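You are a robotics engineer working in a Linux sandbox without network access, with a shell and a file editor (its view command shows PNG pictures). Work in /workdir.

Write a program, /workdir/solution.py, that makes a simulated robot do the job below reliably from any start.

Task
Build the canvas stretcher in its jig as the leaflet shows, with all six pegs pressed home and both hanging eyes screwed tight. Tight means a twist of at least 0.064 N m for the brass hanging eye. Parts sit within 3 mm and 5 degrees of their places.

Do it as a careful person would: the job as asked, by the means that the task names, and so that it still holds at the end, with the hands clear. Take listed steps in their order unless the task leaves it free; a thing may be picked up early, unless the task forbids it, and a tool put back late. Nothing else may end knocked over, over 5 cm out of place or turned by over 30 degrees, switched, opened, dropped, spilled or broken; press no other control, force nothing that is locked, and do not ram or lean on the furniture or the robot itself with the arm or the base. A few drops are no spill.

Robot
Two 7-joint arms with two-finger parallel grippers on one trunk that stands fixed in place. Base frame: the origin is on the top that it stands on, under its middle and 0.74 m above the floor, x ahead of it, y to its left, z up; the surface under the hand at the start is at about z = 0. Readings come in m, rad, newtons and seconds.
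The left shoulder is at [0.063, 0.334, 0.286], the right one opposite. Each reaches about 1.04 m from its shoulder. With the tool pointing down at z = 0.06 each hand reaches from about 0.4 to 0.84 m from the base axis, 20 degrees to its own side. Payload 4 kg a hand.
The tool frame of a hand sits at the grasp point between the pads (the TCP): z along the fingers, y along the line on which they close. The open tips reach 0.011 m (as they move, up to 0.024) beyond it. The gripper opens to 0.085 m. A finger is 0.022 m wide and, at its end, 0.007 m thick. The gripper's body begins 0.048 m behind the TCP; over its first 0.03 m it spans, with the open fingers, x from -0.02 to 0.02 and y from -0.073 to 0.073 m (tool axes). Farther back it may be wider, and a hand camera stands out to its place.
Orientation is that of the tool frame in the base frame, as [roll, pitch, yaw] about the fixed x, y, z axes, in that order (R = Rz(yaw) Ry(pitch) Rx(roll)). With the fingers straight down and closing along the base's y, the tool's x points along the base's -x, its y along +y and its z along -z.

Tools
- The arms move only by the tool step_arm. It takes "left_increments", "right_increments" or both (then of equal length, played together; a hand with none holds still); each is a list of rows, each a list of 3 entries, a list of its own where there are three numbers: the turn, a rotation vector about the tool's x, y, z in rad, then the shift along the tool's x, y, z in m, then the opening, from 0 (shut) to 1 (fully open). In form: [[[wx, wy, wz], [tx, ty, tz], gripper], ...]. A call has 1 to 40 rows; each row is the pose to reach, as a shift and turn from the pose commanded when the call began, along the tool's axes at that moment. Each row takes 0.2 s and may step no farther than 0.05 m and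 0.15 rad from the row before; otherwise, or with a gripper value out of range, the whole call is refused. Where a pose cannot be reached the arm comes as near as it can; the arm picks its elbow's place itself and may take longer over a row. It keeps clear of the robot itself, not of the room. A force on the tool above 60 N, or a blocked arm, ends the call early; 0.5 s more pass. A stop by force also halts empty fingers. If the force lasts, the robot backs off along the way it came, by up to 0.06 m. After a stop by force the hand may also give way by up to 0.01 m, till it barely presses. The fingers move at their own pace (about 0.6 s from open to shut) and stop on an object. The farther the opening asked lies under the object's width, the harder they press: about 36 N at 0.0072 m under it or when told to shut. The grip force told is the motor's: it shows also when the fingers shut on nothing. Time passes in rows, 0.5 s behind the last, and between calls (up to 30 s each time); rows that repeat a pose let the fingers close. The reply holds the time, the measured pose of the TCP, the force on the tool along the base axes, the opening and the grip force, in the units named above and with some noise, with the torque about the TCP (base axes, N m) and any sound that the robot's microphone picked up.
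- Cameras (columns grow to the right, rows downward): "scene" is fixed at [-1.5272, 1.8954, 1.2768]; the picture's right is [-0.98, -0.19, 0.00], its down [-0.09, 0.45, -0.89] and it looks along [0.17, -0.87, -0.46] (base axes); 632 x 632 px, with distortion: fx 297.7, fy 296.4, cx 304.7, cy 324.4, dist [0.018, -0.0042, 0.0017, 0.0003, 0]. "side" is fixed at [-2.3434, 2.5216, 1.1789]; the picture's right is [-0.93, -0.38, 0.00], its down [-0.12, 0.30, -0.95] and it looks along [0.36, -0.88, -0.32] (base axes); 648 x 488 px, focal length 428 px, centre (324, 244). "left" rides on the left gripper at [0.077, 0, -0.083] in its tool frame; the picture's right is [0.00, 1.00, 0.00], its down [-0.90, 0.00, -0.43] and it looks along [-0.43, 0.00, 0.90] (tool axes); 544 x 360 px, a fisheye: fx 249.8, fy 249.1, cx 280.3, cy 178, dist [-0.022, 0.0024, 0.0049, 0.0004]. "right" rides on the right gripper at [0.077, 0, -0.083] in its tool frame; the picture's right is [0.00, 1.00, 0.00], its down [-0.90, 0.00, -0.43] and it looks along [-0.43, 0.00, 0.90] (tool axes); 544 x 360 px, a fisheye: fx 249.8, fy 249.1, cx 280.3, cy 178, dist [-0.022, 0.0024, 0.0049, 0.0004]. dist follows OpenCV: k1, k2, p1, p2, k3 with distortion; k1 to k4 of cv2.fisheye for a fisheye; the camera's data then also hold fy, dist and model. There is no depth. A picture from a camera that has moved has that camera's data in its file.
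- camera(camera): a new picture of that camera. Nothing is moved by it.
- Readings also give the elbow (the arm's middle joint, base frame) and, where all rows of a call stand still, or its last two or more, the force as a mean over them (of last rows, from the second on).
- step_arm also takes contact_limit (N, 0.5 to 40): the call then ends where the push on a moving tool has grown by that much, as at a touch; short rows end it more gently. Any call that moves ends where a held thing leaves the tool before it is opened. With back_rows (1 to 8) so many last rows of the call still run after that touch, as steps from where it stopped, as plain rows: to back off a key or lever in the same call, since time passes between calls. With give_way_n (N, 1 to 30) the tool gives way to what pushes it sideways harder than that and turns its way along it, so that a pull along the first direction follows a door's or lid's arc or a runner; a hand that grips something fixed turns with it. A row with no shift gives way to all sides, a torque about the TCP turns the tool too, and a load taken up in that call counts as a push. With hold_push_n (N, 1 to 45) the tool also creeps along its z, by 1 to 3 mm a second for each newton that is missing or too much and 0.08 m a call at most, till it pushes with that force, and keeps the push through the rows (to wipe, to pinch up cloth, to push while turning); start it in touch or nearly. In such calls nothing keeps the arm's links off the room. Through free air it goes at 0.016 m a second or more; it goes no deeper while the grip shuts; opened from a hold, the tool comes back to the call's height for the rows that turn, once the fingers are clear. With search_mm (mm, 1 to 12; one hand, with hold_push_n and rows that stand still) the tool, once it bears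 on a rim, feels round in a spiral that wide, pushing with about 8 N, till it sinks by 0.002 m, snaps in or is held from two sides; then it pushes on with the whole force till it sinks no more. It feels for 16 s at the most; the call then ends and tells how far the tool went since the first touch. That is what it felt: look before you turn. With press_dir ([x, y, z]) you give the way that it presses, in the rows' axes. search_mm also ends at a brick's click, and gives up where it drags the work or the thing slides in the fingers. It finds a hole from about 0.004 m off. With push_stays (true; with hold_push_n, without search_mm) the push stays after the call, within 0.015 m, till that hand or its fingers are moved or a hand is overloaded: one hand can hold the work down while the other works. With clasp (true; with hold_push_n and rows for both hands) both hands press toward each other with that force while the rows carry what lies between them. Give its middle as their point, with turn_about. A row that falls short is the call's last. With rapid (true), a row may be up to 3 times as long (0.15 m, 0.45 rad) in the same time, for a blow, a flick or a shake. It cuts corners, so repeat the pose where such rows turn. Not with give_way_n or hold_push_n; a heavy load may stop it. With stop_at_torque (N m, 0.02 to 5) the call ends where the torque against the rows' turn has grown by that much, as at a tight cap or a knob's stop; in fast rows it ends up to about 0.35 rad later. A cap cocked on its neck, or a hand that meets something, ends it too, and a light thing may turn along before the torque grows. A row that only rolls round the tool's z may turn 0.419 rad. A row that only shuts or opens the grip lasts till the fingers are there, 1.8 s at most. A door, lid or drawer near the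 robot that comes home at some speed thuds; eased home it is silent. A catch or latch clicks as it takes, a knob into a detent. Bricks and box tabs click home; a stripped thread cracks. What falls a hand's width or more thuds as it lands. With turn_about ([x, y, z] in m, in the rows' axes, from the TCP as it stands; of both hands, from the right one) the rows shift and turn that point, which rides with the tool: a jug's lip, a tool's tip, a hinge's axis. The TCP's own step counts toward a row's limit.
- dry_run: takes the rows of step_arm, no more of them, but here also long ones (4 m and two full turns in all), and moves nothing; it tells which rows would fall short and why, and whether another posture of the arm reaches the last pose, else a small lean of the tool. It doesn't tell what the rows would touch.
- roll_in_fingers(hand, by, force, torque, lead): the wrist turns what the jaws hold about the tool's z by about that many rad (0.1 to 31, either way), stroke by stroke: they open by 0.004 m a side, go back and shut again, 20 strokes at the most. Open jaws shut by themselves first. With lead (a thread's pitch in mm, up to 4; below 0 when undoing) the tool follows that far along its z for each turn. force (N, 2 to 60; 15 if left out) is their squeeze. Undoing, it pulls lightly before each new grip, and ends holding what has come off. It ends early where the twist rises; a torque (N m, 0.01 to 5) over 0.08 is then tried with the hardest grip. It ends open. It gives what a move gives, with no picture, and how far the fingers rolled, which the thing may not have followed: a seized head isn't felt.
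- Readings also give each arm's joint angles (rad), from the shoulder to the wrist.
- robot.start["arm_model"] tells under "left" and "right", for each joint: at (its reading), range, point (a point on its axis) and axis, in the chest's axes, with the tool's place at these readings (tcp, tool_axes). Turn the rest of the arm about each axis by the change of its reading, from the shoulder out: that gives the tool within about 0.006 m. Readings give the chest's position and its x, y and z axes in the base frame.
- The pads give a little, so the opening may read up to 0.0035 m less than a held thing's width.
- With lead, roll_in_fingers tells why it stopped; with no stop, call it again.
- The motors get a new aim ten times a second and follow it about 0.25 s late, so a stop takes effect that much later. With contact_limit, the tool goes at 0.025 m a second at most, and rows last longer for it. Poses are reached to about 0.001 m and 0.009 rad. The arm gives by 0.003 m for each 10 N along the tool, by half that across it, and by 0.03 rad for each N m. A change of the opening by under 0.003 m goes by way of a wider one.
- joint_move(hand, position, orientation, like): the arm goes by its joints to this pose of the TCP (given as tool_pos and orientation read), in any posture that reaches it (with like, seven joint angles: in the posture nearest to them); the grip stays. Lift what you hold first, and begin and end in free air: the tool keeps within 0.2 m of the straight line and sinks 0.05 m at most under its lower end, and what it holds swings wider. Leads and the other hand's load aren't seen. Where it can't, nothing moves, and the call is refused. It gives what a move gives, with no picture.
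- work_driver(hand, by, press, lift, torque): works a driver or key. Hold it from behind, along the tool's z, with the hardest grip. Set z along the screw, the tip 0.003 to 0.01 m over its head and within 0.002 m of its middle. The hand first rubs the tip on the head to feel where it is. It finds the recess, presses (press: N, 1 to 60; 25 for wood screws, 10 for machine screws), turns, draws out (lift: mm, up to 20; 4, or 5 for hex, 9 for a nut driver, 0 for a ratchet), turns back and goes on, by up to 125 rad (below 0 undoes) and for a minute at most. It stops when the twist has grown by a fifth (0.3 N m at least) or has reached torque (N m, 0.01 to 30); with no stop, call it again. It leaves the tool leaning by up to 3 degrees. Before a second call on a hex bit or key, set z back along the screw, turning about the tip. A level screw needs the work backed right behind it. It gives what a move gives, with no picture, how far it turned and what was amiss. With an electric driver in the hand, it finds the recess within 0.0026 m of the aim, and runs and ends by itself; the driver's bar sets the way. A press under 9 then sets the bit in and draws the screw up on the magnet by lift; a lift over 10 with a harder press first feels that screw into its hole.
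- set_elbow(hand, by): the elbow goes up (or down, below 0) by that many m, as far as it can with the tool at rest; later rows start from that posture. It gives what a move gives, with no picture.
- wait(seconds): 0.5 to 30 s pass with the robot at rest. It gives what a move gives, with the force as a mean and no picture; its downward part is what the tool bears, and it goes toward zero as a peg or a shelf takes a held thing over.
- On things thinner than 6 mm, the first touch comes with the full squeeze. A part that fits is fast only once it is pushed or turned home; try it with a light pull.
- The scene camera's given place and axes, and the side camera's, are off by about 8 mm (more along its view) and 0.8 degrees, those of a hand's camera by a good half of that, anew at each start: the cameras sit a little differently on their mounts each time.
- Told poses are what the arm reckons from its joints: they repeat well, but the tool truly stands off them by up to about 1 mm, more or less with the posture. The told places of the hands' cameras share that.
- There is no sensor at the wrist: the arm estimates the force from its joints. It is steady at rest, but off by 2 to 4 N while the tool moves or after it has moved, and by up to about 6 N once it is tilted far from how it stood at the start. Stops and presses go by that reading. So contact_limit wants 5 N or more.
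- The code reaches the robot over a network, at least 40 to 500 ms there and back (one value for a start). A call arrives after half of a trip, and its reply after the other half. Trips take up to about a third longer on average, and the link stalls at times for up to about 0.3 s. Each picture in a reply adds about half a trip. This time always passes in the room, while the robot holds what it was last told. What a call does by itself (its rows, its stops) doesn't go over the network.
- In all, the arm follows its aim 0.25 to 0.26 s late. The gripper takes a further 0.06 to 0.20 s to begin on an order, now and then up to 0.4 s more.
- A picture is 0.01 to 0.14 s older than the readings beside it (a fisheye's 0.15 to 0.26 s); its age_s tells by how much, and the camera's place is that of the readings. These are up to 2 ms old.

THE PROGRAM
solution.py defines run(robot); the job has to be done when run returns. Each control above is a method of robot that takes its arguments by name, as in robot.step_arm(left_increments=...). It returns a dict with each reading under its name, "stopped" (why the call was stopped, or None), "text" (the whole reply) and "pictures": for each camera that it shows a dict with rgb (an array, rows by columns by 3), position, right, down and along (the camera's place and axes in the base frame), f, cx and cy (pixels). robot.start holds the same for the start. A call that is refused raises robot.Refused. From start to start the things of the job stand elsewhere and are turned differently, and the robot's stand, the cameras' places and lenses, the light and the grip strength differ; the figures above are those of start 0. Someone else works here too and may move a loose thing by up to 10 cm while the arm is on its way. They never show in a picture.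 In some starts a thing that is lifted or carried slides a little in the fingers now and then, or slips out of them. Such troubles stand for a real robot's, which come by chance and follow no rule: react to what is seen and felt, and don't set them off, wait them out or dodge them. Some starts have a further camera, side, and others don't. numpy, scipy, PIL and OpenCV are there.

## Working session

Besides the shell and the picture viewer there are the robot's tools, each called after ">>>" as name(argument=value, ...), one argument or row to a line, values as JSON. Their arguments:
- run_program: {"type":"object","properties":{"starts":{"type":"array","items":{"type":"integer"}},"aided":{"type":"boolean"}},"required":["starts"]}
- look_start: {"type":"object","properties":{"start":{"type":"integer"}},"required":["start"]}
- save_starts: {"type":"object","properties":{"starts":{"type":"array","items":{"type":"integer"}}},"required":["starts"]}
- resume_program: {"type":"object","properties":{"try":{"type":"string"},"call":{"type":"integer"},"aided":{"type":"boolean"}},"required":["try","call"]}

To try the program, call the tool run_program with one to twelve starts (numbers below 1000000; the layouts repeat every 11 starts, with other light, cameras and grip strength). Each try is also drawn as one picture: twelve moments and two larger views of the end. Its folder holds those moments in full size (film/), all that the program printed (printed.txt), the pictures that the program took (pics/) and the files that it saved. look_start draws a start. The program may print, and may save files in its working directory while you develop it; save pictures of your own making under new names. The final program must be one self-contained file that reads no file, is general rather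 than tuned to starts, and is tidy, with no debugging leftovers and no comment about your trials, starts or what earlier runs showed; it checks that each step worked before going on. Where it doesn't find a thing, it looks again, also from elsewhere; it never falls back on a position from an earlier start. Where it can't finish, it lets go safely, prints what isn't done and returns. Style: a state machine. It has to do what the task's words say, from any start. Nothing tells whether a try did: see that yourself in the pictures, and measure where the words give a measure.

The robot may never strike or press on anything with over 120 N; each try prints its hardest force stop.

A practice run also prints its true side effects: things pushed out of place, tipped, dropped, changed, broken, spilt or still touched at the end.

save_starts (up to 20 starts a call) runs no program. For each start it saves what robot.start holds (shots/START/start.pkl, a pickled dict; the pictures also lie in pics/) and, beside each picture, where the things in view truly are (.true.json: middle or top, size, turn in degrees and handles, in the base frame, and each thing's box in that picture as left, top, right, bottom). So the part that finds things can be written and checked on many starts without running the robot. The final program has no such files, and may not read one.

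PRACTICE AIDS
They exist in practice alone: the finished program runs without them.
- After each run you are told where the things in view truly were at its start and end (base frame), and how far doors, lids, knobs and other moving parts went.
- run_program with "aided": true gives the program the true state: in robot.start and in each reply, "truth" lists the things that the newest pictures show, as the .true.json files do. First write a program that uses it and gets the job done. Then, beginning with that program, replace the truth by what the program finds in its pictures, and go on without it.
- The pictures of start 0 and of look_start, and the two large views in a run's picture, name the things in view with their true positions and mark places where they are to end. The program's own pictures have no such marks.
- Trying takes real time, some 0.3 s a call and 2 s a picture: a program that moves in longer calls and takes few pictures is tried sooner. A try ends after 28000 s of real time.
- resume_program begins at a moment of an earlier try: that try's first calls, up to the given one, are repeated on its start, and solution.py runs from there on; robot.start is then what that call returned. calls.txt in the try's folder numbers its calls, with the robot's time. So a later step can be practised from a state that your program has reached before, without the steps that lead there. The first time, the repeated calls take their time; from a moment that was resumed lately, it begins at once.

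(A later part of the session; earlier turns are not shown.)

```bash
cd /workdir && cat dev/s2_arm.py dev/ds.py
```

```text
# ------------------------------------------------------------------------------------- the arms

FULL_GAP = 0.085
FINGER_HALF_WIDTH = 0.011
JOINT_MARGIN = np.array([0.05, 0.05, 0.05, 0.03, 0.05, 0.04, 0.06])
LEAST_ELBOW_BEND = 0.3
COLUMN_RADIUS = 0.048
TOUCH_FORCE = 6
POLE = [slab(np.eye(4), (-0.2, 0.025), (-0.025, 0.025), (0, 0.9)),
        slab(np.eye(4), (-0.09, 0.078), (-0.055, 0.055), (0, 0.115))]


def tip_reach(gap):
    """How far the finger tips stand beyond the TCP: they swing forward as they close."""
    link = 0.057
    return 0.024 - link + np.sqrt(link ** 2 - (gap / 2 - 0.005) ** 2)


def finger_points(gap):
    """Points on the outside of both finger ends, in the tool frame."""
    rows = [(x, side * (gap / 2 + back * thickness), tip_reach(gap) - depth)
            for depth, thickness in ((0, 0.007), (0.004, 0.007), (0.009, 0.008), (0.015, 0.012),
                                     (0.024, 0.013), (0.034, 0.014))
            for x in np.linspace(-FINGER_HALF_WIDTH, FINGER_HALF_WIDTH, 4)
            for back in (0, 1) for side in (-1, 1)]
    return np.array(rows)


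def hand_balls(gap, tips=True):
    """The hand from its finger tips to the wrist, as rows of x, y, z, radius in the tool frame."""
    tip = tip_reach(gap)
    one_side = [(0, gap / 2 + 0.008, tip - 0.044, 0.014), (0, gap / 2 + 0.018, tip - 0.056, 0.017),
                (0, 0.044 + 0.17 * gap, -0.062, 0.019), (0, 0.05 + 0.08 * gap, -0.078, 0.019),
                (0, 0.014, -0.076, 0.03), (0.06, 0.024, -0.155, 0.026)]
    if tips:
        one_side += [(x, gap / 2 + 0.004, tip - depth, 0.006)
                     for x in (-0.006, 0.006) for depth in (0.005, 0.022)]
    balls = [(x, side * y, z, r) for x, y, z, r in one_side for side in (-1, 1)]
    balls += [(0, 0, z, 0.04) for z in np.arange(-0.12, -0.29, -0.032)]
    balls += [(-0.038, 0, -0.102, 0.027), (0.082, 0, -0.101, 0.022), (0.052, 0, -0.118, 0.012)]
    return np.array(balls)


def place_balls(poses, balls):
    return balls[:, :3] @ poses[:, :3, :3].transpose(0, 2, 1) + poses[:, None, :3, 3]


def box_clearance(centres, radii, boxes):
    """For each set of balls, the least gap to any of the boxes."""
    least = np.full(len(centres), 1.0)
    for box in boxes:
        least = np.minimum(least, (box.distance(centres) - radii).min(1))
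    return least


def ball_clearance(centres, radii, others, other_radii):
    """For each set of balls, the least gap to its (or the one) set of other balls."""
    squares = ((centres ** 2).sum(-1)[..., None] + (others ** 2).sum(-1)[..., None, :]
               - 2 * centres @ np.swapaxes(others, -1, -2))
    return (np.sqrt(np.maximum(squares, 0)) - radii[:, None] - other_radii).min((1, 2))


class Chain:
    """Kinematics of one arm; every method takes a batch of postures."""

    LINK_RADII = np.array([0.058] * 8 + [0.048] * 6)

    def __init__(self, model, chest):
        self.rest = np.array(model["at"])
        self.low, self.high = np.array(model["range"]).T + [JOINT_MARGIN, -JOINT_MARGIN]
        self.low[3] = LEAST_ELBOW_BEND
        self.points = np.array(model["point"]) + chest
        self.axes = unit(model["axis"])
        self.tool = frame(model["tcp"] + chest, Rotation.from_matrix(np.array(model["tool_axes"]).T).as_matrix())
        self.foot = self.points[0] * [1, 1, 0]
        self.column = grid([self.foot[0]], [self.foot[1]], np.linspace(0, self.points[1, 2], 13), [COLUMN_RADIUS])

    def forward(self, postures):
        """Tool poses, and a point on and the direction of each joint's axis."""
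        change = np.atleast_2d(postures) - self.rest
        poses = np.tile(np.eye(4), (len(change), 1, 1))
        points, axes = np.zeros((2, len(change), 7, 3))
        for j, (point, axis) in enumerate(zip(self.points, self.axes)):
            points[:, j] = poses[:, :3, :3] @ point + poses[:, :3, 3]
            axes[:, j] = poses[:, :3, :3] @ axis
            twist = np.zeros((4, 4))
            twist[:3, :3] = np.cross(np.eye(3), axis)
            twist[:3, 3] = np.cross(point, axis)
            a = change[:, j, None, None]
            poses = poses @ (np.eye(4) + np.sin(a) * twist + (1 - np.cos(a)) * (twist @ twist))
        return poses @ self.tool, points, axes

    def solve(self, goals, seeds, rounds=25):
        """Postures near the seeds that reach the goals, and which of them do."""
        postures = np.clip(seeds, self.low, self.high)
        for _ in range(rounds):
            poses, points, axes = self.forward(postures)
            error = np.c_[goals[:, :3, 3] - poses[:, :3, 3],
                          0.3 * rotvec_of(goals[:, :3, :3] @ poses[:, :3, :3].transpose(0, 2, 1))]
            reached = np.linalg.norm(error, axis=1) < 0.001
            if reached.all():
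                break
            slopes = np.concatenate([np.cross(axes, poses[:, None, :3, 3] - points), 0.3 * axes], 2)
            for _ in range(2):
                square = slopes.transpose(0, 2, 1) @ slopes + 1e-4 * np.eye(6)
                step = (slopes @ np.linalg.solve(square, error[..., None]))[..., 0]
                slopes[((postures >= self.high) & (step > 0)) | ((postures <= self.low) & (step < 0))] = 0
            step /= np.maximum(1, np.abs(step).max(1, keepdims=True) / 0.4)
            postures = np.clip(postures + step, self.low, self.high)
        return postures, reached

    def links(self, points):
        """Centres of the balls that stand for the upper arm and the forearm."""
        shoulder, elbow, wrist = points[:, 1, None], points[:, 3, None], points[:, 5, None]
        return np.concatenate([shoulder + np.linspace(0, 1, 8)[:, None] * (elbow - shoulder),
                               elbow + np.linspace(1 / 6, 1, 6)[:, None] * (wrist - elbow)], 1)

    def body(self, posture):
        """The column, the links and the open hand as rows of x, y, z, radius."""
        poses, points, _ = self.forward(posture)
        hand = hand_balls(FULL_GAP)
        return np.r_[self.column, np.c_[self.links(points)[0], self.LINK_RADII], np.c_[place_balls(poses, hand)[0], hand[:, 3]]]

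    def seeds(self, goals, count):
        """For each goal, rough elbow-up postures that face it, with elbow and wrist varied."""
        wrists = goals[:, :3, 3] - 0.3 * goals[:, :3, 2] - self.points[1]
        facing = np.arctan2(wrists[:, 1], wrists[:, 0]) * np.sign(self.axes[0, 2])
        spread = np.random.default_rng(0).uniform(-1, 1, (count, 7))
        seeds = np.tile([0, 0.6, 0, 1.6, 0, 0.9, 0] + spread * [0.3, 0.3, 1.3, 0.4, 1.2, 0.7, 2.8], (len(goals), 1, 1))
        seeds[..., 0] += facing[:, None]
        return seeds


class Planner:
    """Finds postures and joint paths for one arm that keep clear of the robot and of the room."""

    TRAVEL_MARGIN = 0.012
    SELF_MARGIN = 0.008

    def __init__(self, arm, other, boxes, gap, load=None):
        """load: balls (in the tool frame) of what the hand carries."""
        self.arm, self.chain, self.boxes = arm, arm.chain, boxes
        self.tall = [box for box in boxes if box.top > 0.08]
        self.carrying = load is not None
        self.balls = hand_balls(gap) if load is None else np.r_[hand_balls(gap), load]
        robot = np.r_[arm.chain.column, other.chain.body(other.posture)]
        self.robot, self.robot_radii = robot[:, :3], robot[:, 3]

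    def body_clearance(self, poses, points):
        """The least gap from the arm to the robot itself, and from its links to the room."""
        hand, links, radii = place_balls(poses, self.balls), self.chain.links(points), self.balls[:, 3]
        own = len(self.chain.column)
        gaps = [ball_clearance(hand, radii, self.robot, self.robot_radii),
                ball_clearance(hand, radii, links[:, :6], Chain.LINK_RADII[:6]),
                ball_clearance(links, Chain.LINK_RADII, self.robot[own:], self.robot_radii[own:]) - 0.015,
                box_clearance(np.concatenate([hand, links], 1), np.r_[radii, Chain.LINK_RADII], POLE),
                box_clearance(links, Chain.LINK_RADII, self.tall) - 0.01,
                (links[..., 2] - Chain.LINK_RADII).min(1) - 0.07]
        return np.min(gaps, 0)

    def clearance(self, postures):
        poses, points, _ = self.chain.forward(postures)
        hand, radii = place_balls(poses, self.balls), self.balls[:, 3]
        return np.min([self.body_clearance(poses, points), box_clearance(hand, radii, self.boxes),
                       (hand[..., 2] - radii).min(1)], 0)

    def hand_clearance(self, poses, gaps):
        """The least gap from the hand alone to the room and the columns, true to the finger tips."""
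        body = hand_balls(max(gaps), tips=False)
        centres, columns = place_balls(poses, body), slice(2 * len(self.chain.column))
        least = ball_clearance(centres, body[:, 3], self.robot[columns], self.robot_radii[columns]) - self.SELF_MARGIN
        tips = place_balls(poses, np.vstack([finger_points(gap) for gap in gaps]))
        for points, radii in ((tips, 0), (centres, body[:, 3] + 0.003)):
            least = np.minimum(least, (points[..., 2] - radii).min(1))
            for box in self.boxes + POLE:
                if box.distance(points[:, ::7]).min() < np.max(radii) + 0.04:
                    alive = least > 0
                    least[alive] = np.minimum(least[alive], box_clearance(points[alive], radii, [box]))
        return least

    def postures(self, starts, ends=None, near=None, count=10):
        """For each start pose, the best posture from which the tool can go straight on to the end
        pose, and its cost (infinite where there is none)."""
        if not len(starts):
            return np.zeros((0, 7)), np.zeros(0)
        near = self.arm.posture if near is None else near
        seeds = self.chain.seeds(starts, count)
        seeds[:, 0] = near
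        postures, good = self.chain.solve(np.repeat(starts, count, 0), seeds.reshape(-1, 7))
        index = np.flatnonzero(good)
        cost = np.full(len(postures), np.inf)
        if len(index):
            first = last = postures[index]
            room = self.clearance(first)
            fine = room > self.SELF_MARGIN
            if ends is not None:
                last, reached = self.chain.solve(ends[index // count], first, 12)
                poses, points, _ = self.chain.forward(last)
                room = np.minimum(room, self.body_clearance(poses, points))
                steady = np.abs(last - first).max(1) < 0.8 + swing_between(starts[0], ends[0])
                fine &= reached & steady & (room > self.SELF_MARGIN)
            slack = np.min([np.minimum(q - self.chain.low, self.chain.high - q) for q in (first, last)], 0)
            costs = (0.3 * np.abs(first - near).max(1) + 0.05 * np.abs(first - near).sum(1)
                     + np.exp(-slack / 0.08).sum(1) + np.exp(-room / 0.012)
                     + 0.5 * np.maximum(np.abs(first[:, [2, 4]]) - 1.6, 0).sum(1)
                     + 2 * np.maximum(0.25 - last[:, 5], 0)
                     + sum(4 * np.exp(-np.abs(first - posture).max(1) / 0.3) for posture in self.arm.shunned))
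            cost[index] = np.where(fine, costs, np.inf)
        best = cost.reshape(-1, count).argmin(1) + count * np.arange(len(starts))
        return postures[best], cost[best]

    def route(self, goal):
        """Postures to pass through on the way to the goal posture."""
        start = self.arm.posture
        ends = np.array([start, goal])
        end_room = np.minimum(self.clearance(ends), self.TRAVEL_MARGIN) - 0.002
        end_heights = self.chain.forward(ends)[0][:, 2, 3]

        def clear(a, b, ceiling=1.0):
            way = np.linspace(a, b, int(np.abs(b - a).max() / 0.025) + 2)
            away = np.abs(way[:, None] - ends).max(2)
            needed = np.minimum(self.TRAVEL_MARGIN, (end_room + 0.03 * away).min(1))
            tool = self.chain.forward(way)[0][:, :3, 3]
            sag = min(tool[0, 2], tool[-1, 2]) - tool[:, 2].min()
            bow = np.linalg.norm(tool - np.linspace(tool[0], tool[-1], len(tool)), axis=1).max()
            return (sag < 0.04 and bow < 0.15 and tool[:, 2].max() < ceiling
                    and (self.clearance(way) > needed).all())

        for rise in (0.03, 0.07, 0.15) if self.carrying else (1.0,):
            ceiling = end_heights.max() + rise
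            if clear(start, goal, ceiling):
                return [goal]
            for path in self.bowed_paths(start, goal, min(rise, 0.12) - 0.015):
                if all(clear(a, b, ceiling) for a, b in zip(path, path[1:])):
                    return self.shortened(path, lambda a, b: clear(a, b, ceiling))
        return self.shortened(self.random_path(start, goal, clear), clear)

    def bowed_paths(self, start, goal, rise):
        """Paths on which the tool keeps its attitude and bows up and aside from the straight line."""
        a, b = self.chain.forward([start, goal])[0]
        shares = np.linspace(0, 1, int(max(np.abs(goal - start).max() / 0.35, distance(a, b) / 0.08)) + 3)[1:-1]
        seeds = start + np.outer(shares, goal - start)
        swung = self.chain.forward(seeds)[0]
        aside = np.cross(Z, unit((b - a)[:3, 3] * [1, 1, 0]))
        for offset, up in itertools.product((0, 0.06, -0.06, 0.13, -0.13, 0.2, -0.2), (rise / 2, rise)):
            goals = [along((1 - t) * a[:3, 3] + t * b[:3, 3] + np.sin(np.pi * t) * offset * aside + up * Z,
                           (1 - t) * a[:3, 2] + t * b[:3, 2], pose[:3, 1]) for t, pose in zip(shares, swung)]
            postures, reached = self.chain.solve(np.array(goals), seeds, 15)
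            path = [start, *postures[reached], goal]
            if np.abs(np.diff(path, axis=0)).max() < 1.2:
                yield path

    def random_path(self, start, goal, clear):
        """Two trees of postures grow from both ends until they meet."""
        rng = np.random.default_rng(1)
        trees = [[[start]], [[goal]]]
        for attempt in range(400):
            middle = start + rng.random() * (goal - start)
            target = np.clip(middle + rng.normal(0, 0.3 + attempt / 400, 7), self.chain.low, self.chain.high)
            tips = []
            for tree in trees[::1 if attempt % 2 else -1]:
                branch = min(tree, key=lambda path: np.linalg.norm(path[-1] - target))
                while (step := np.abs(target - branch[-1]).max()) > 1e-9:
                    following = branch[-1] + (target - branch[-1]) * min(1, 0.5 / step)
                    if not clear(branch[-1], following):
                        break
                    branch = branch + [following]
                    tree.append(branch)
                target = branch[-1]
                tips.append(branch)
            if np.allclose(tips[0][-1], tips[1][-1]):
                from_start, from_goal = tips[::1 if attempt % 2 else -1]
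                return from_start + from_goal[-2::-1]
        raise NoWay(f"no clear path for the {self.arm.name} arm")

    @staticmethod
    def shortened(path, clear):
        """The path without its start and without the postures that it can do without."""
        kept, i = [], 0
        while i < len(path) - 1:
            i = next(j for j in range(len(path) - 1, i, -1) if j == i + 1 or clear(path[i], path[j]))
            kept.append(path[i])
        return kept


class Arm:
    """One arm with its gripper and camera: sends the calls and keeps track of what was commanded."""

    def __init__(self, robot, name, readings):
        self.robot, self.name, self.readings = robot, name, readings
        self.chain = Chain(robot.start["arm_model"][name], np.array(robot.start["chest position"]))
        self.aim = self.pose
        self.opening = self.gap
        self.camera_fix, self.cast = np.zeros(6), None
        self.shunned = []       # postures to which there was no way

    @property
    def pose(self):
        axes = Rotation.from_euler("xyz", self.readings[self.name + "_orientation"]).as_matrix()
        return frame(self.readings[self.name + "_tool_pos"], axes)

    @property
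    def posture(self):
        return np.array(self.readings[self.name + "_joint angles"])

    @property
    def gap(self):
        return self.readings[self.name + "_finger_gap"]

    @property
    def wrist_roll(self):
        """How far the last joint is turned about the tool's z."""
        return self.posture[6] * np.sign(self.chain.axes[6] @ self.chain.tool[:3, 2])

    def call(self, control, **arguments):
        try:
            reply = getattr(self.robot, control)(**arguments)
        except self.robot.Refused as refusal:
            raise NoWay(f"{control} was refused: {refusal}") from None
        self.readings.update(reply)
        return reply

    def go(self, *goals, step=0.02, rest=0, **options):
        """Straight through the goals, then still for so many rows. Returns what stopped it, if anything."""
        rows, last, opening = [], self.aim, float(np.clip(self.opening / FULL_GAP, 0, 1))
        for goal in goals:
            count = int(max(distance(last, goal) / step, swing_between(last, goal) / 0.14)) + 1
            for share in np.arange(1, count + 1) / count:
                row = inverse(self.aim) @ between(last, goal, share)
                rows.append([rotvec_of(row[:3, :3]).tolist(), row[:3, 3].tolist(), opening])
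            last = goal
        reply = self.call("step_arm", **{self.name + "_increments": rows + rows[-1:] * rest}, **options)
        limited = "out of reach" in reply["text"]
        self.aim = self.pose if reply["stopped"] or limited or "hold_push_n" in options else last
        if limited and not reply["stopped"] and (distance(self.pose, last) > 0.003 or swing_between(self.pose, last) > 0.05):
            raise NoWay(f"the {self.name} arm is at the end of its reach")
        return reply["stopped"]

    def touch_down(self, goal, beyond=0.0, force=TOUCH_FORCE):
        """Gently down to the goal or beyond, or till it touches. Returns how far above the goal it ends."""
        self.go(raised(goal, -beyond), step=max(0.002, distance(self.aim, goal) / 25), contact_limit=force)
        return self.pose[2, 3] - goal[2, 3]

    def rise(self, height):
        with contextlib.suppress(NoWay):
            return self.go(raised(self.aim, height))

    def roll(self, by):
        with contextlib.suppress(NoWay):
            self.go(self.aim @ turn(by / 2 * Z), self.aim @ turn(by * Z))

    def settle(self, goal, within=0.0005, swing=0.015, tries=2):
        """Goes to the goal and takes up what the joints leave over."""
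        self.go(goal, rest=1)
        for _ in range(tries):
            if distance(self.pose, goal) < within and swing_between(self.pose, goal) < swing:
                break
            self.go(between(self.aim, self.aim @ inverse(self.pose) @ goal, 0.7), rest=1)

    def set_gap(self, gap):
        if gap != self.opening:
            self.opening = gap
            self.go(self.aim)

    def swing(self, posture, pose=None):
        """By the joints to the posture, or to the pose in the posture nearest to it."""
        pose = self.chain.forward(posture)[0][0] if pose is None else pose
        reply = self.call("joint_move", hand=self.name, position=pose[:3, 3].tolist(), like=posture.tolist(),
                          orientation=Rotation.from_matrix(pose[:3, :3]).as_euler("xyz").tolist())
        self.aim = self.pose if reply["stopped"] else pose
        if reply["stopped"]:
            raise Trouble(reply["stopped"])

    def travel(self, planner, posture, pose=None):
        try:
            *waypoints, last = planner.route(posture)
            for waypoint in waypoints:
                self.swing(waypoint)
            self.swing(last, pose)
        except NoWay:
            self.shunned.append(posture)
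            raise


import sys; sys.path.insert(0,'/workdir/dev')
import subprocess; subprocess.run(['python3','/workdir/dev/build.py','lib'])
from lib import *
import pickle,glob,time,os
class FR:
    def __init__(s,start): s.start=start
def blockers_of(arms,h):
    o=arms['left' if h=='right' else 'right']; return np.r_[arms[h].chain.column,o.chain.body(o.posture)]
def load(run,cal=True):
    """returns views (list, each with .hand,.truth), arms"""
    L=pickle.load(open(f'/workdir/runs/{run}/log.pkl','rb')); st=L[0][2]; rd=dict(st)
    arms={h:Arm(FR(st),h,rd) for h in('left','right')}; V=[]
    cache=f'/tmp/fix_{run}.pkl'
    if cal and os.path.exists(cache):
        for h,f in pickle.load(open(cache,'rb')).items(): arms[h].camera_fix=f
    for n,k,r in L:
        if n=='camera': rd.update(r['state'])
        if n in('start','camera'):
            for h in('left','right'):
                if h in r['pictures']:
                    v=View(r['pictures'][h],arms[h],blockers_of(arms,h)); v.hand=h; v.truth=r.get('truth'); v.start=n=='start'; V.append(v)
    return V,arms
RUNS=['013_start%d'%s for s in (13,14,15,16,17,18,19,20,22,23)]
def tile(ims,cols,path='/tmp/m.png',scale=1):
    ims=[np.uint8(np.clip(i*255,0,255)) if i.dtype!=np.uint8 else i for i in ims]
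    ims=[np.dstack([i]*3) if i.ndim==2 else i for i in ims]
    if scale!=1: ims=[cv2.resize(i,None,fx=scale,fy=scale,interpolation=cv2.INTER_AREA if scale<1 else cv2.INTER_NEAREST) for i in ims]
    h=max(i.shape[0] for i in ims)+2; w=max(i.shape[1] for i in ims)+2
    W=np.zeros((h*((len(ims)+cols-1)//cols),w*cols,3),np.uint8)
    for k,i in enumerate(ims): W[k//cols*h:k//cols*h+i.shape[0],k%cols*w:k%cols*w+i.shape[1]]=i
    cv2.imwrite(path,W[...,::-1])
def truths(V):
    T=[]
    for v in V:
        for t in v.truth or []:
            if 'yaw' in t and not any(t['name']==u['name'] and np.linalg.norm(np.subtract(t['centre'],u['centre']))<0.02 for u in T): T.append(t)
    return T
def err(thing,T,name):
    c=thing.centre; t=min([t for t in T if name in t['name']],key=lambda t:np.linalg.norm(c-t['centre']))
    dy=(np.degrees(heading(thing.pose[:3,0]))-t['yaw']+45)%90-45
    return '%s q%.2f d%s yaw%.1f tilt%.1f/%d'%(thing.kind.name,thing.quality,((c-t['centre'])*1e3).round(1),dy,np.degrees(angle(thing.pose[:3,2],Z)),t['tilt'])
def draw(v,things,scale=1):
    im=cv2.resize(v.rgb,None,fx=scale,fy=scale,interpolation=cv2.INTER_CUBIC)
    for t in things:
        P=t.kind.outline[:,:3] if t.kind.outline is not None else t.kind.balls[:,:3]
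        for u in (v.project(apply(t.pose,P))+0.5)*scale-0.5: cv2.circle(im,np.int32(u*16),8,(255,0,255) if t.kind.outline is not None else (0,0,255),-1,shift=4)
    return im
KINDS={k.name:k for k in (LONG_BAR,SHORT_BAR,BRACE,PEG,EYE,*ON_SIDE.values())}
def scene_of(run):
    d=pickle.load(open(f'/tmp/sc_{run}.pkl','rb')); sc=Scene(); sc.leaflet=d['leaflet']; sc.jig=Thing(JIG,d['jig']); sc.board=Thing(PEG_BOARD,d['board'])
    sc.loose=[Thing(KINDS[n],p,q) for n,p,q in d['loose']]; return sc
def arms_of(run):
    st=pickle.load(open(f'/workdir/runs/{run}/log.pkl','rb'))[0][2]; rd=dict(st); return {h:Arm(FR(st),h,rd) for h in('left','right')}
def pics(run):
    """raw pictures in order with truth"""
    L=pickle.load(open(f'/workdir/runs/{run}/log.pkl','rb'))
    return [list(r['pictures'].values())[0]['rgb'] for n,k,r in L if n=='camera']
def calibrated(run):
    """views (index = pic number) with the cameras calibrated as in the job"""
    cache=f'/tmp/fix_{run}.pkl'
    if not os.path.exists(cache):
        V,arms=load(run); F={}
        for h,n in (('left',7),('right',8)): F[h]=calibrate([v for v in V if v.hand==h][:n],np.zeros(6))
        pickle.dump(F,open(cache,'wb'))
    V,arms=load(run); return V[2:],arms
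def state_scene(run,call):
    S=pickle.load(open(f'/workdir/runs/{run}/states.pkl','rb')); d=S[call]; K={**KINDS,'jig':JIG,'peg board':PEG_BOARD}
    sc=Scene(); t=lambda x: x and Thing(K[x[0]],x[1],x[2])
    sc.leaflet=d['leaflet']; sc.jig=t(d['jig']); sc.board=t(d['board']); sc.loose=[t(x) for x in d['loose']]; sc.hints=[t(x) for x in d['hints']]
    sc.filled={SEATS[i]:t(x) or SEATS[i] for i,x in d['filled'].items()}; sc.done={SEATS[i] for i in d['done']}
    return sc
def arms_at(run,call):
    L=pickle.load(open(f'/workdir/runs/{run}/log.pkl','rb')); st=L[0][2]; rd=dict(st)
    for n,k,r in L[1:call+1]: rd.update(r.get('state',r))
    return {h:Arm(FR(st),h,rd) for h in('left','right')}
def views_at(run,numbers):
    """dict pic number -> calibrated view, only these"""
    L=pickle.load(open(f'/workdir/runs/{run}/log.pkl','rb')); st=L[0][2]; rd=dict(st)
    S=pickle.load(open(f'/workdir/runs/{run}/states.pkl','rb')); fix=S[max(S)]['fix']
    arms={h:Arm(FR(st),h,rd) for h in('left','right')}; V={}; i=-1
    for h in arms: arms[h].camera_fix,arms[h].cast=fix[h][:2]
    for n,k,r in L:
        if n!='camera': continue
        i+=1
        if i in numbers:
            rd.update(r['state']); h=k['camera']; v=View(r['pictures'][h],arms[h],blockers_of(arms,h)); v.hand=h; v.truth=r.get('truth'); V[i]=v
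    return V
def surveys(run):
    """(start call, end call) of each survey"""
    import re
    marks=[(m[1],int(m[2])) for m in re.finditer(r'^== (\w+) t \S+ call (\d+)',open(f'/workdir/runs/{run}/out.txt').read(),re.M)]
    return [(c,marks[i+1][1]) for i,(n,c) in enumerate(marks[:-1]) if n=='survey']
def cache_surveys(run,which):
    """saves the raw views of these surveys to /tmp/sv/"""
    os.makedirs('/tmp/sv',exist_ok=True)
    L=pickle.load(open(f'/workdir/runs/{run}/log.pkl','rb')); calls=[i for i,(n,k,r) in enumerate(L) if n=='camera']; del L
    S=pickle.load(open(f'/workdir/runs/{run}/states.pkl','rb'))
    for lo,hi in surveys(run):
        if lo not in which: continue
        V=list(views_at(run,[j for j,c in enumerate(calls) if lo<c<=hi]).values()); out=[]
        for v in V:
            d={k:x for k,x in v.__dict__.items() if k not in('maps','light','arm','free')}; d['cast']=v.arm.cast; d['free']=np.uint8(v.free); out.append(d)
        pickle.dump((out,max(k for k in S if k<=lo) if lo else None,min(k for k in S if k>=hi-1)),open(f'/tmp/sv/{run}_{lo}.pkl','wb'))
def survey_of(name):
    """views, scene before, scene after"""
    out,a,b=pickle.load(open(f'/tmp/sv/{name}.pkl','rb')); V=[]; run=name.rsplit('_',1)[0]
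    for d in out:
        v=View.__new__(View); v.__dict__.update(d); v.free=np.float32(v.free)
        logs=np.log(cv2.GaussianBlur(v.rgb.astype(np.float32),(0,0),0.6)+8); v.light=logs[...,:2].mean(2)
        v.maps=material_maps(v.rgb,v.light,-np.diff(logs)-d['cast']); V.append(v)
    return V,a is not None and state_scene(run,a),state_scene(run,b)
```

```bash
cd /workdir && cat dev/s3_camera.py dev/s4_shapes.py
```

```text
# ------------------------------------------------------------------------------------- pictures

MOUNT = along((0.077, 0, -0.083), (-0.43, 0, 0.903), Y) @ turn(np.pi / 2 * Z)
LENS_FIELD = 59 * DEG
BENCH_TINT = (-0.06, 0.13)


def ramp(values, low, high):
    return np.clip((values - low) / (high - low), 0, 1)


def viewpoint(target, reach, yaw, slant):
    """The tool pose whose camera looks at the target from this far, slanted from straight down."""
    attitude = turn(yaw * Z) @ turn((25.5 * DEG - slant) * Y) @ turn(np.pi * Y)
    camera = attitude @ MOUNT
    return moved(attitude, target - reach * camera[:3, 2] - camera[:3, 3])


def colour_cast(tints):
    """The tint that grey has in a camera's pictures, told by the green bench top."""
    green = tints[:, 1] - 3 * tints[:, 0]
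    bench = np.median(tints[green > np.percentile(green, 85)], 0)
    for _ in range(5):
        bench = np.median(tints[np.linalg.norm(tints - bench, axis=1) < 0.05], 0)
    return bench - np.float32(BENCH_TINT)


def disc(width):
    return cv2.getStructuringElement(cv2.MORPH_ELLIPSE, (width, width))


def matte(rgb, rough):
    """A rough mask made true to the picture: a pixel on its rim is a mix of the colours on both sides."""
    core = cv2.morphologyEx(np.float32(rough > 0.5), cv2.MORPH_OPEN, disc(3))
    near = cv2.dilate(core, disc(7))
    inner, outer = (cv2.GaussianBlur(rgb * weights[..., None], (13, 13), 1.3)
                    / (cv2.GaussianBlur(weights, (13, 13), 1.3)[..., None] + 1e-12)
                    for weights in (cv2.GaussianBlur(core, (7, 7), 1.3) ** 6, 1 - near))
    share = ((rgb - outer) * (inner - outer)).sum(-1) / (((inner - outer) ** 2).sum(-1) + 1)
    redder = np.log((rgb[..., 0] + 8) / (rgb[..., 1] + 8) * (outer[..., 1] + 8) / (outer[..., 0] + 8))
    return np.maximum(near * np.clip(share, 0, ramp(redder, 0.02, 0.15)), cv2.erode(core, disc(5)))


def material_maps(rgb, light, tints):
    """How much each pixel looks like each material. Tints are log(red / green), log(green / blue)."""
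    red, yellow = tints[..., 0], tints[..., 1]
    peg = ramp(np.minimum(red - 0.6 * yellow - 0.11, red - 0.2), -0.04, 0.04)
    glare = ramp(light, 5.45, 5.53)
    grey = ramp(np.hypot(red, yellow - 0.02), 0.11, 0.06)
    gold = cv2.GaussianBlur(yellow + 0.3 * red, (0, 0), 0.6)
    thin_gold = cv2.morphologyEx(gold, cv2.MORPH_TOPHAT, disc(13))
    return {"wood": np.maximum(ramp(np.minimum(red + 0.02, yellow - 0.16), -0.02, 0.03) * (1 - peg), glare),
            "plate": grey * (1 - glare), "paper": ramp(red - yellow, -0.13, -0.07) * ramp(light, 4.3, 4.7),
            "bright": np.exp(light - 5), "warm": 0.5 * (red + yellow) + 0.4 * light, "green": -5 * red,
            "peg": matte(np.float32(rgb), peg),
            "brass": ramp(thin_gold, 0.04, 0.24) * (1 - cv2.dilate(peg, np.ones((3, 3))))}


class View:
    """One picture of a hand's fisheye camera, with the place that it was taken from."""

    def __init__(self, picture, arm, blockers):
        """blockers: balls (x, y, z, radius in the base frame) that stand for the robot's body."""
        self.rgb, self.arm, self.tool, self.gap = picture["rgb"], arm, arm.pose, arm.gap
        self.focal, self.middle = np.array([picture["f"], picture["fy"]]), np.array([picture["cx"], picture["cy"]])
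        self.lens = np.r_[picture["dist"][::-1], 1]
        self.correct(arm.camera_fix)
        self.free = self.free_pixels(blockers)
        logs = np.log(cv2.GaussianBlur(self.rgb.astype(np.float32), (0, 0), 0.6) + 8)
        self.light = logs[..., :2].mean(2)
        if arm.cast is None:
            arm.cast = colour_cast(-np.diff(logs)[self.free > 0])
        self.maps = material_maps(self.rgb, self.light, -np.diff(logs) - arm.cast)

    def correct(self, fix):
        self.pose = self.tool @ MOUNT @ frame(fix[:3]) @ turn(fix[3:])
        self.eye = self.pose[:3, 3]

    def project(self, points):
        local = (points - self.eye) @ self.pose[:3, :3]
        aside = np.hypot(local[..., 0], local[..., 1]) + 1e-12
        off_axis = np.minimum(np.arctan2(aside, local[..., 2]), 1.5)
        spread = off_axis * np.polyval(self.lens, off_axis ** 2) / aside
        return local[..., :2] * spread[..., None] * self.focal + self.middle

    def rays(self, pixels):
        flat = (pixels - self.middle) / self.focal
        spread = off_axis = np.linalg.norm(flat, axis=-1, keepdims=True) + 1e-12
        for _ in range(6):
            off_axis = spread / np.polyval(self.lens, np.minimum(off_axis, 1.5) ** 2)
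        return np.concatenate([flat * np.sin(off_axis) / spread, np.cos(off_axis)], -1) @ self.pose[:3, :3].T

    def sample(self, image, points):
        """The image's values at these points, which come as an array of rows by columns by 3."""
        pixels = self.project(points).astype(np.float32)
        return cv2.remap(image, pixels[..., 0], pixels[..., 1], cv2.INTER_LINEAR)

    def slopes(self, pose, points):
        """Pixels of points that are given in the pose's axes, and how a small shift and turn of the pose moves them."""
        nudges = np.concatenate([np.broadcast_to(np.eye(3), (len(points), 3, 3)), np.cross(np.eye(3), points[:, None])], 1)
        pixels = self.project(apply(pose, points))
        return pixels, (self.project(apply(pose, points[:, None] + 1e-5 * nudges)) - pixels[:, None]) / 1e-5

    def shows(self, points, boxes=()):
        """Which of the points are in the picture, with neither the robot nor a box in front of them."""
        return (self.sample(self.free, points[None])[0] > 0.99) & ~self.hidden(points, boxes)

    def hidden(self, points, boxes):
        return np.any([np.zeros(points.shape[:-1], bool)] + [box.hides(self.eye, points) for box in boxes], 0)

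    def in_front_of(self, point, reach, boxes):
        """Those of the boxes that may hide something within reach of the point."""
        return [box for box in boxes if box.hides(self.eye, point, reach)]

    def free_pixels(self, blockers):
        """1 where the picture shows the room, 0 where it shows the robot or the lens's rim."""
        free = np.zeros(self.rgb.shape[:2], np.uint8)
        cv2.circle(free, np.int32(self.middle), int(LENS_FIELD * self.focal[0]), 1, -1)
        tip = tip_reach(self.gap)
        for side in (-1, 1):
            inner = side * self.gap / 2
            links = [slab(self.tool, (-0.0115, 0.0115), (inner, inner + side * 0.009), (tip - 0.04, tip)),
                     slab(self.tool, (-0.014, 0.014), (inner + side * 0.004, inner + side * 0.015), (tip - 0.05, tip - 0.012)),
                     slab(self.tool, (-0.02, 0.02), (inner - side * 0.002, side * 0.07), (tip - 0.075, tip - 0.04)),
                     slab(self.tool, (-0.03, 0.03), (0, side * 0.07), (-0.08, -0.06))]
            for link in links:
                cv2.fillConvexPoly(free, cv2.convexHull(np.int32(self.project(link.corners()))), 0)
        rim = np.array([compass(yaw) for yaw in np.arange(0, 360, 30) * DEG])
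        for *centre, radius in blockers:
            away = centre - self.eye
            if angle(away, self.pose[:3, 2]) < LENS_FIELD + np.arcsin(min(1, radius / np.linalg.norm(away))):
                outline = apply(along(centre, away, self.pose[:3, 0] + 1e-3), radius * rim)
                cv2.fillConvexPoly(free, cv2.convexHull(np.int32(self.project(outline))), 0)
        return cv2.erode(free, np.ones((5, 5)), borderValue=0).astype(np.float32)


def floor_points(low, high, height, cell):
    """A level grid of points; its rows run along x, its columns along y."""
    xs, ys = np.meshgrid(np.arange(low[0], high[0], cell), np.arange(low[1], high[1], cell), indexing="ij")
    return np.dstack([xs, ys, np.full_like(xs, height)])


def track_texture(views):
    """Spots on the bench that three or more of the views show: their pixels in each view, or NaN."""
    spots = np.array([view.eye - view.pose[:3, 2] * view.eye[2] / view.pose[2, 2] for view in views])
    points = floor_points(spots.min(0) - 0.12, spots.max(0) + 0.12, 0.006, 0.001)
    maps, masks = [], []
    for view in views:
        light = view.sample(view.light, points)
        detail = cv2.GaussianBlur(light, (0, 0), 0.8) - cv2.GaussianBlur(light, (0, 0), 8)
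        maps.append(np.uint8(np.clip(128 + 300 * detail, 0, 255)))
        usable = (view.sample(view.free, points) > 0.99) & (unit(view.eye - points)[..., 2] > 0.6)
        masks.append(cv2.erode(np.uint8(usable), np.ones((19, 19)), borderValue=0))
    tracks, flow = [], dict(winSize=(15, 15), maxLevel=2)
    for first, mask in zip(maps, masks):
        corners = cv2.goodFeaturesToTrack(first, 200, 0.01, 12, mask=mask, blockSize=7)
        if corners is None:
            continue
        pixels = []
        for view, other, usable in zip(views, maps, masks):
            there = cv2.calcOpticalFlowPyrLK(first, other, corners, None, **flow)[0]
            back = cv2.calcOpticalFlowPyrLK(other, first, there, None, **flow)[0]
            cells = there[:, 0, ::-1]
            good = usable[tuple(np.clip(np.int32(cells), 0, np.array(usable.shape) - 1).T)] > 0
            good &= np.linalg.norm(back - corners, axis=2)[:, 0] < 0.5
            found = view.project(points[0, 0] + 0.001 * cells @ np.eye(3)[:2])
            pixels.append(np.where(good[:, None], found, np.nan))
        tracks.append(pixels)
    tracks = np.concatenate(tracks, 1) if tracks else np.zeros((len(views), 0, 2))
    return tracks[:, np.isfinite(tracks[..., 0]).sum(0) >= 3]


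def meeting_points(eyes, rays, weights):
    """For each column of rays (views by points by 3), the point that is nearest to them all."""
    across = (np.eye(3) - rays[..., None] * rays[..., None, :]) * weights[..., None, None]
    pull = np.einsum("vnij,vj->ni", across, eyes)
    return np.linalg.solve(across.sum(0) + 1e-9 * np.eye(3), pull[..., None])[..., 0]


def calibrate(views, fix):
    """How the camera truly sits on its mount: the shift and turn that make the views agree with
    each other and with the bench top at z = 0. None if they show too little to tell."""
    for first_scale in (3, 1):
        tracks = track_texture(views)
        weights = seen = np.isfinite(tracks[..., 0]) * 1.0
        if len(seen[0]) < 60:
            return None
        local = [view.rays(np.nan_to_num(pixels)) @ view.pose[:3, :3] for view, pixels in zip(views, tracks)]

        def misses(fix):
            for view in views:
                view.correct(fix)
            eyes = np.array([view.eye for view in views])
            rays = np.array([ray @ view.pose[:3, :3].T for view, ray in zip(views, local)])
            points = meeting_points(eyes, rays, weights)
            return (unit(points - eyes[:, None]) - rays) * views[0].focal[0], points[:, 2]

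        def residuals(fix):
            errors, heights = misses(fix)
            return np.r_[(errors * np.sqrt(weights)[..., None]).ravel(), 150 * heights * on_bench, fix * 100]

        on_bench = 0
        for scale in (first_scale, 1, 0.7, 0.5, 0.5):
            fix = least_squares(residuals, fix, x_scale=0.001, max_nfev=4).x
            errors, heights = misses(fix)
            weights = seen / (1 + (errors ** 2).sum(-1) / scale ** 2) ** 2
            agreed = weights.sum(0) > 1.8
            if agreed.sum() < 40:
                return None
            lowest = heights[agreed & (heights < np.percentile(heights[agreed], 20) + 0.003)]
            on_bench = agreed & (np.abs(heights - np.median(lowest)) < 0.002) & (first_scale == 1)
    return fix


# ------------------------------------------------------------------------------------- the parts

BAR_HEIGHT, PLATE_TOP, FENCE_TOP = 0.018, 0.017, 0.025
FRAME_TOP = PLATE_TOP + BAR_HEIGHT
SPAN_X, SPAN_Y = 0.0985, 0.1365
HOLE_RADIUS, PILOT_RADIUS = 0.005, 0.002


def edge(start, end, height, drop=0.0):
    """Samples of a level edge whose face lies on its left: rows of point, outward direction, and
    how far the wall below the edge drops if that wall has the face's colour."""
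    start, end = np.array([*start, height]), np.array([*end, height])
    count = int(np.linalg.norm(end - start) / 0.009) + 2
    shares = (np.arange(count) + 1) / (count + 1)
    return np.c_[start + np.outer(shares, end - start), np.tile([*np.cross(unit(end - start), Z), drop], (count, 1))]


def rectangle(xs, ys, height, drop=0.0):
    corners = [(xs[0], ys[0]), (xs[1], ys[0]), (xs[1], ys[1]), (xs[0], ys[1])]
    return np.vstack([edge(corners[i - 1], corners[i], height, drop) for i in range(4)])


def rim(x, y, height, radius):
    ring = np.array([compass(yaw) for yaw in np.arange(0, 360, 22.5) * DEG])
    return np.c_[[x, y, height] + radius * ring, -ring, np.zeros(len(ring))]


def framed(xs, ys, band):
    """A pattern for the coarse search: the material inside the rectangle, none in a band round it."""
    before, after = np.array([-band, -0.003]), np.array([0.003, band])
    return [(*xs, *ys, 1.0), (*(xs[0] + before), *ys, -0.15), (*(xs[1] + after), *ys, -0.15),
            (*xs, *(ys[0] + before), -0.3), (*xs, *(ys[1] + after), -0.3)]


@dataclass(eq=False)
class Kind:
    """The shape of a thing in its own axes."""
    name: str
    material: str
    solids: list = field(default_factory=list)      # x, y and z ranges of the boxes that hold it
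    pattern: list = None                            # x range, y range and weight of patches, from above
    outline: np.ndarray = None                      # samples of its edges
    balls: np.ndarray = None                        # balls that fill it; a small part's tip is its origin
    hold: float = 0.0                               # how far from its tip a small part is gripped
    width: float = 0.0                              # its width between the jaws

    @property
    def size(self):
        return np.ptp(self.solids[0], axis=1)


def bar_kind(name, length, width, holes, notches=()):
    x, y = length / 2, width / 2
    stops = [-x, *notches, x]
    heights = itertools.cycle([BAR_HEIGHT / 2, BAR_HEIGHT] if notches else [BAR_HEIGHT])
    spans = list(zip(stops, stops[1:], heights))
    edges = [edge((a, -y), (b, -y), z) for a, b, z in spans] + [edge((b, y), (a, y), z) for a, b, z in spans]
    edges += [edge((x, -y), (x, y), spans[0][2]), edge((-x, y), (-x, -y), spans[0][2])]
    edges += [rim(at, 0, spans[0][2], radius) for at, radius in holes]
    balls = grid(np.linspace(0.008 - x, x - 0.008, 14), (0.008 - y, y - 0.008), [BAR_HEIGHT / 2], [0.011])
    return Kind(name, "wood", [((-x, x), (-y, y), (0, BAR_HEIGHT))], framed((-x, x), (-y, y), 0.012),
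                np.vstack(edges), balls, width=width)


def side_kind(bar, notches, toward):
    """The bar as it lies on its side, with its top toward +y and its notches toward +y or -y (toward: 1 or -1)."""
    x, y, top = bar.size[0] / 2, BAR_HEIGHT / 2, bar.width
    stops = [x, *notches[::-1], -x]
    corners = [(-x, -y), (x, -y)] + [(at, i % 2 * y) for i, span in enumerate(zip(stops, stops[1:])) for at in span]
    outline = np.vstack([edge(corners[i - 1], corners[i], top) for i in range(len(corners))])
    balls = bar.balls[:, [0, 2, 1, 3]] + [0, -y, top / 2, 0]
    return Kind(bar.name + " on its side", "wood", [((-x, x), (-y, y), (0, top))], framed((-x, x), (-y, y), 0.012),
                outline * [1, toward, 1, 1, toward, 1, 1], balls, width=BAR_HEIGHT)


def jig_kind():
    fences = [((0.1153, 0.1288), (0.104, 0.1669)), ((0.06, 0.1288), (0.1534, 0.1669)), ((0.07, 0.0817), (0.0706, 0.095))]
    drop = FENCE_TOP - PLATE_TOP
    corner = [(0.1288, 0.104), (0.1153, 0.104), (0.1153, 0.1534), (0.06, 0.1534), (0.06, 0.1669)]
    quarter = np.vstack([rectangle(*fences[2], FENCE_TOP, drop)]
                        + [edge(b, a, FENCE_TOP, drop) for a, b in zip(corner, corner[1:])])
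    signs = grid((-1, 1), (-1, 1))
    solids = [((-0.132, 0.132), (-0.17, 0.17), (0, PLATE_TOP))]
    solids += [(sx * np.array(xs), sy * np.array(ys), (0, FENCE_TOP)) for sx, sy in signs for xs, ys in fences]
    pattern = [(*sorted(xs), *sorted(ys), -0.04) for xs, ys, _ in solids[1:]]
    pattern += [(*patch[:4], patch[4] if patch[4] > 0 else patch[4] / 2) for patch in framed(*solids[0][:2], 0.018)]
    return Kind("jig", "plate", solids, pattern, np.vstack([quarter * [sx, sy, 1, sx, sy, 1, 1] for sx, sy in signs]))


def peg_board_kind():
    block, top = ((-0.11, 0.11), (-0.05, 0.05)), 0.026
    holes = [rim(x, y, top, 0.0025 if x > 0.05 else 0.0055) for x in (-0.085, -0.035, 0.015, 0.085) for y in (-0.025, 0.025)]
    return Kind("peg board", "wood", [(*block, (0, top)), ((-0.12, 0.14), (-0.06, 0.19), (0, 0.006))],
                framed(*block, 0.015), np.vstack([rectangle(*block, top), *holes]))


def ring_of_balls(radius, height, ball, count):
    return [(*(radius * compass(yaw))[:2], height, ball) for yaw in np.arange(count) * 2 * np.pi / count]


def peg_kind():
    balls = [(0, 0, z, 0.00475) for z in np.arange(0.006, 0.018, 0.0028)] + ring_of_balls(0.0018, 0.0022, 0.0022, 6)
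    for z, ball in ((0.018, 0.002), (0.0208, 0.003), (0.0237, 0.003), (0.0265, 0.002)):
        balls += ring_of_balls(0.008 - ball, z, ball, 14)
    return Kind("peg", "peg", [((-0.008, 0.008), (-0.008, 0.008), (0, 0.0285))],
                balls=np.array(balls + [(0, 0, 0.0223, 0.0062)]), hold=0.0223, width=0.016)


def eye_kind():
    balls = [(0, 0, z, 0.0018) for z in np.arange(0.0018, 0.017, 0.0018)] + ring_of_balls(0.0035, 0.0145, 0.0015, 10)
    balls += [(x, 0, 0.027 + y, r) for x, y, _, r in ring_of_balls(0.0093, 0, 0.0017, 32)]
    return Kind("eye", "brass", [((-0.011, 0.011), (-0.003, 0.003), (0, 0.038))],
                balls=np.array(balls), hold=0.027, width=0.022)


END_HOLES = [(-SPAN_X, HOLE_RADIUS), (SPAN_X, HOLE_RADIUS)]
LONG_NOTCHES, SHORT_NOTCHES = (-0.1205, -0.012, 0.012, 0.1205), (-0.0825, 0.0825)
LONG_BAR = bar_kind("long bar", 0.305, 0.032, [(x, HOLE_RADIUS) for x in (-SPAN_Y, 0, SPAN_Y)], LONG_NOTCHES)
SHORT_BAR = bar_kind("short bar", 0.229, 0.032, END_HOLES + [(0, PILOT_RADIUS)])
BRACE = bar_kind("brace", 0.229, 0.024, END_HOLES)
ON_SIDE = {LONG_BAR: side_kind(LONG_BAR, LONG_NOTCHES, 1), SHORT_BAR: side_kind(SHORT_BAR, SHORT_NOTCHES, -1),
           BRACE: side_kind(BRACE, SHORT_NOTCHES, -1)}
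JIG, PEG_BOARD, PEG, EYE = jig_kind(), peg_board_kind(), peg_kind(), eye_kind()
LEAFLET = Kind("leaflet", "paper", pattern=[(0, 0.018, -0.21, 0.21, 1), (-0.025, 0, -0.24, 0.24, -1),
                                            (0, 0.009, -0.24, -0.21, -0.1), (0, 0.009, 0.21, 0.24, -0.1)])


@dataclass(eq=False)
class Thing:
    kind: Kind
    pose: np.ndarray
    quality: float = 1.0

    @property
    def boxes(self):
        return [slab(self.pose, *spans) for spans in self.kind.solids]

    @property
    def centre(self):
        return apply(self.pose, np.mean(self.kind.solids[0], 1))

    @property
    def balls(self):
        return np.c_[apply(self.pose, self.kind.balls[:, :3]), self.kind.balls[:, 3]]

    @property
    def bottom(self):
        return (self.balls @ [0, 0, 1, -1]).min()

    def carried(self, pose):
        """The thing in the base frame, if its own pose is given in the axes of this pose."""
        return Thing(self.kind, pose @ self.pose, self.quality)
```

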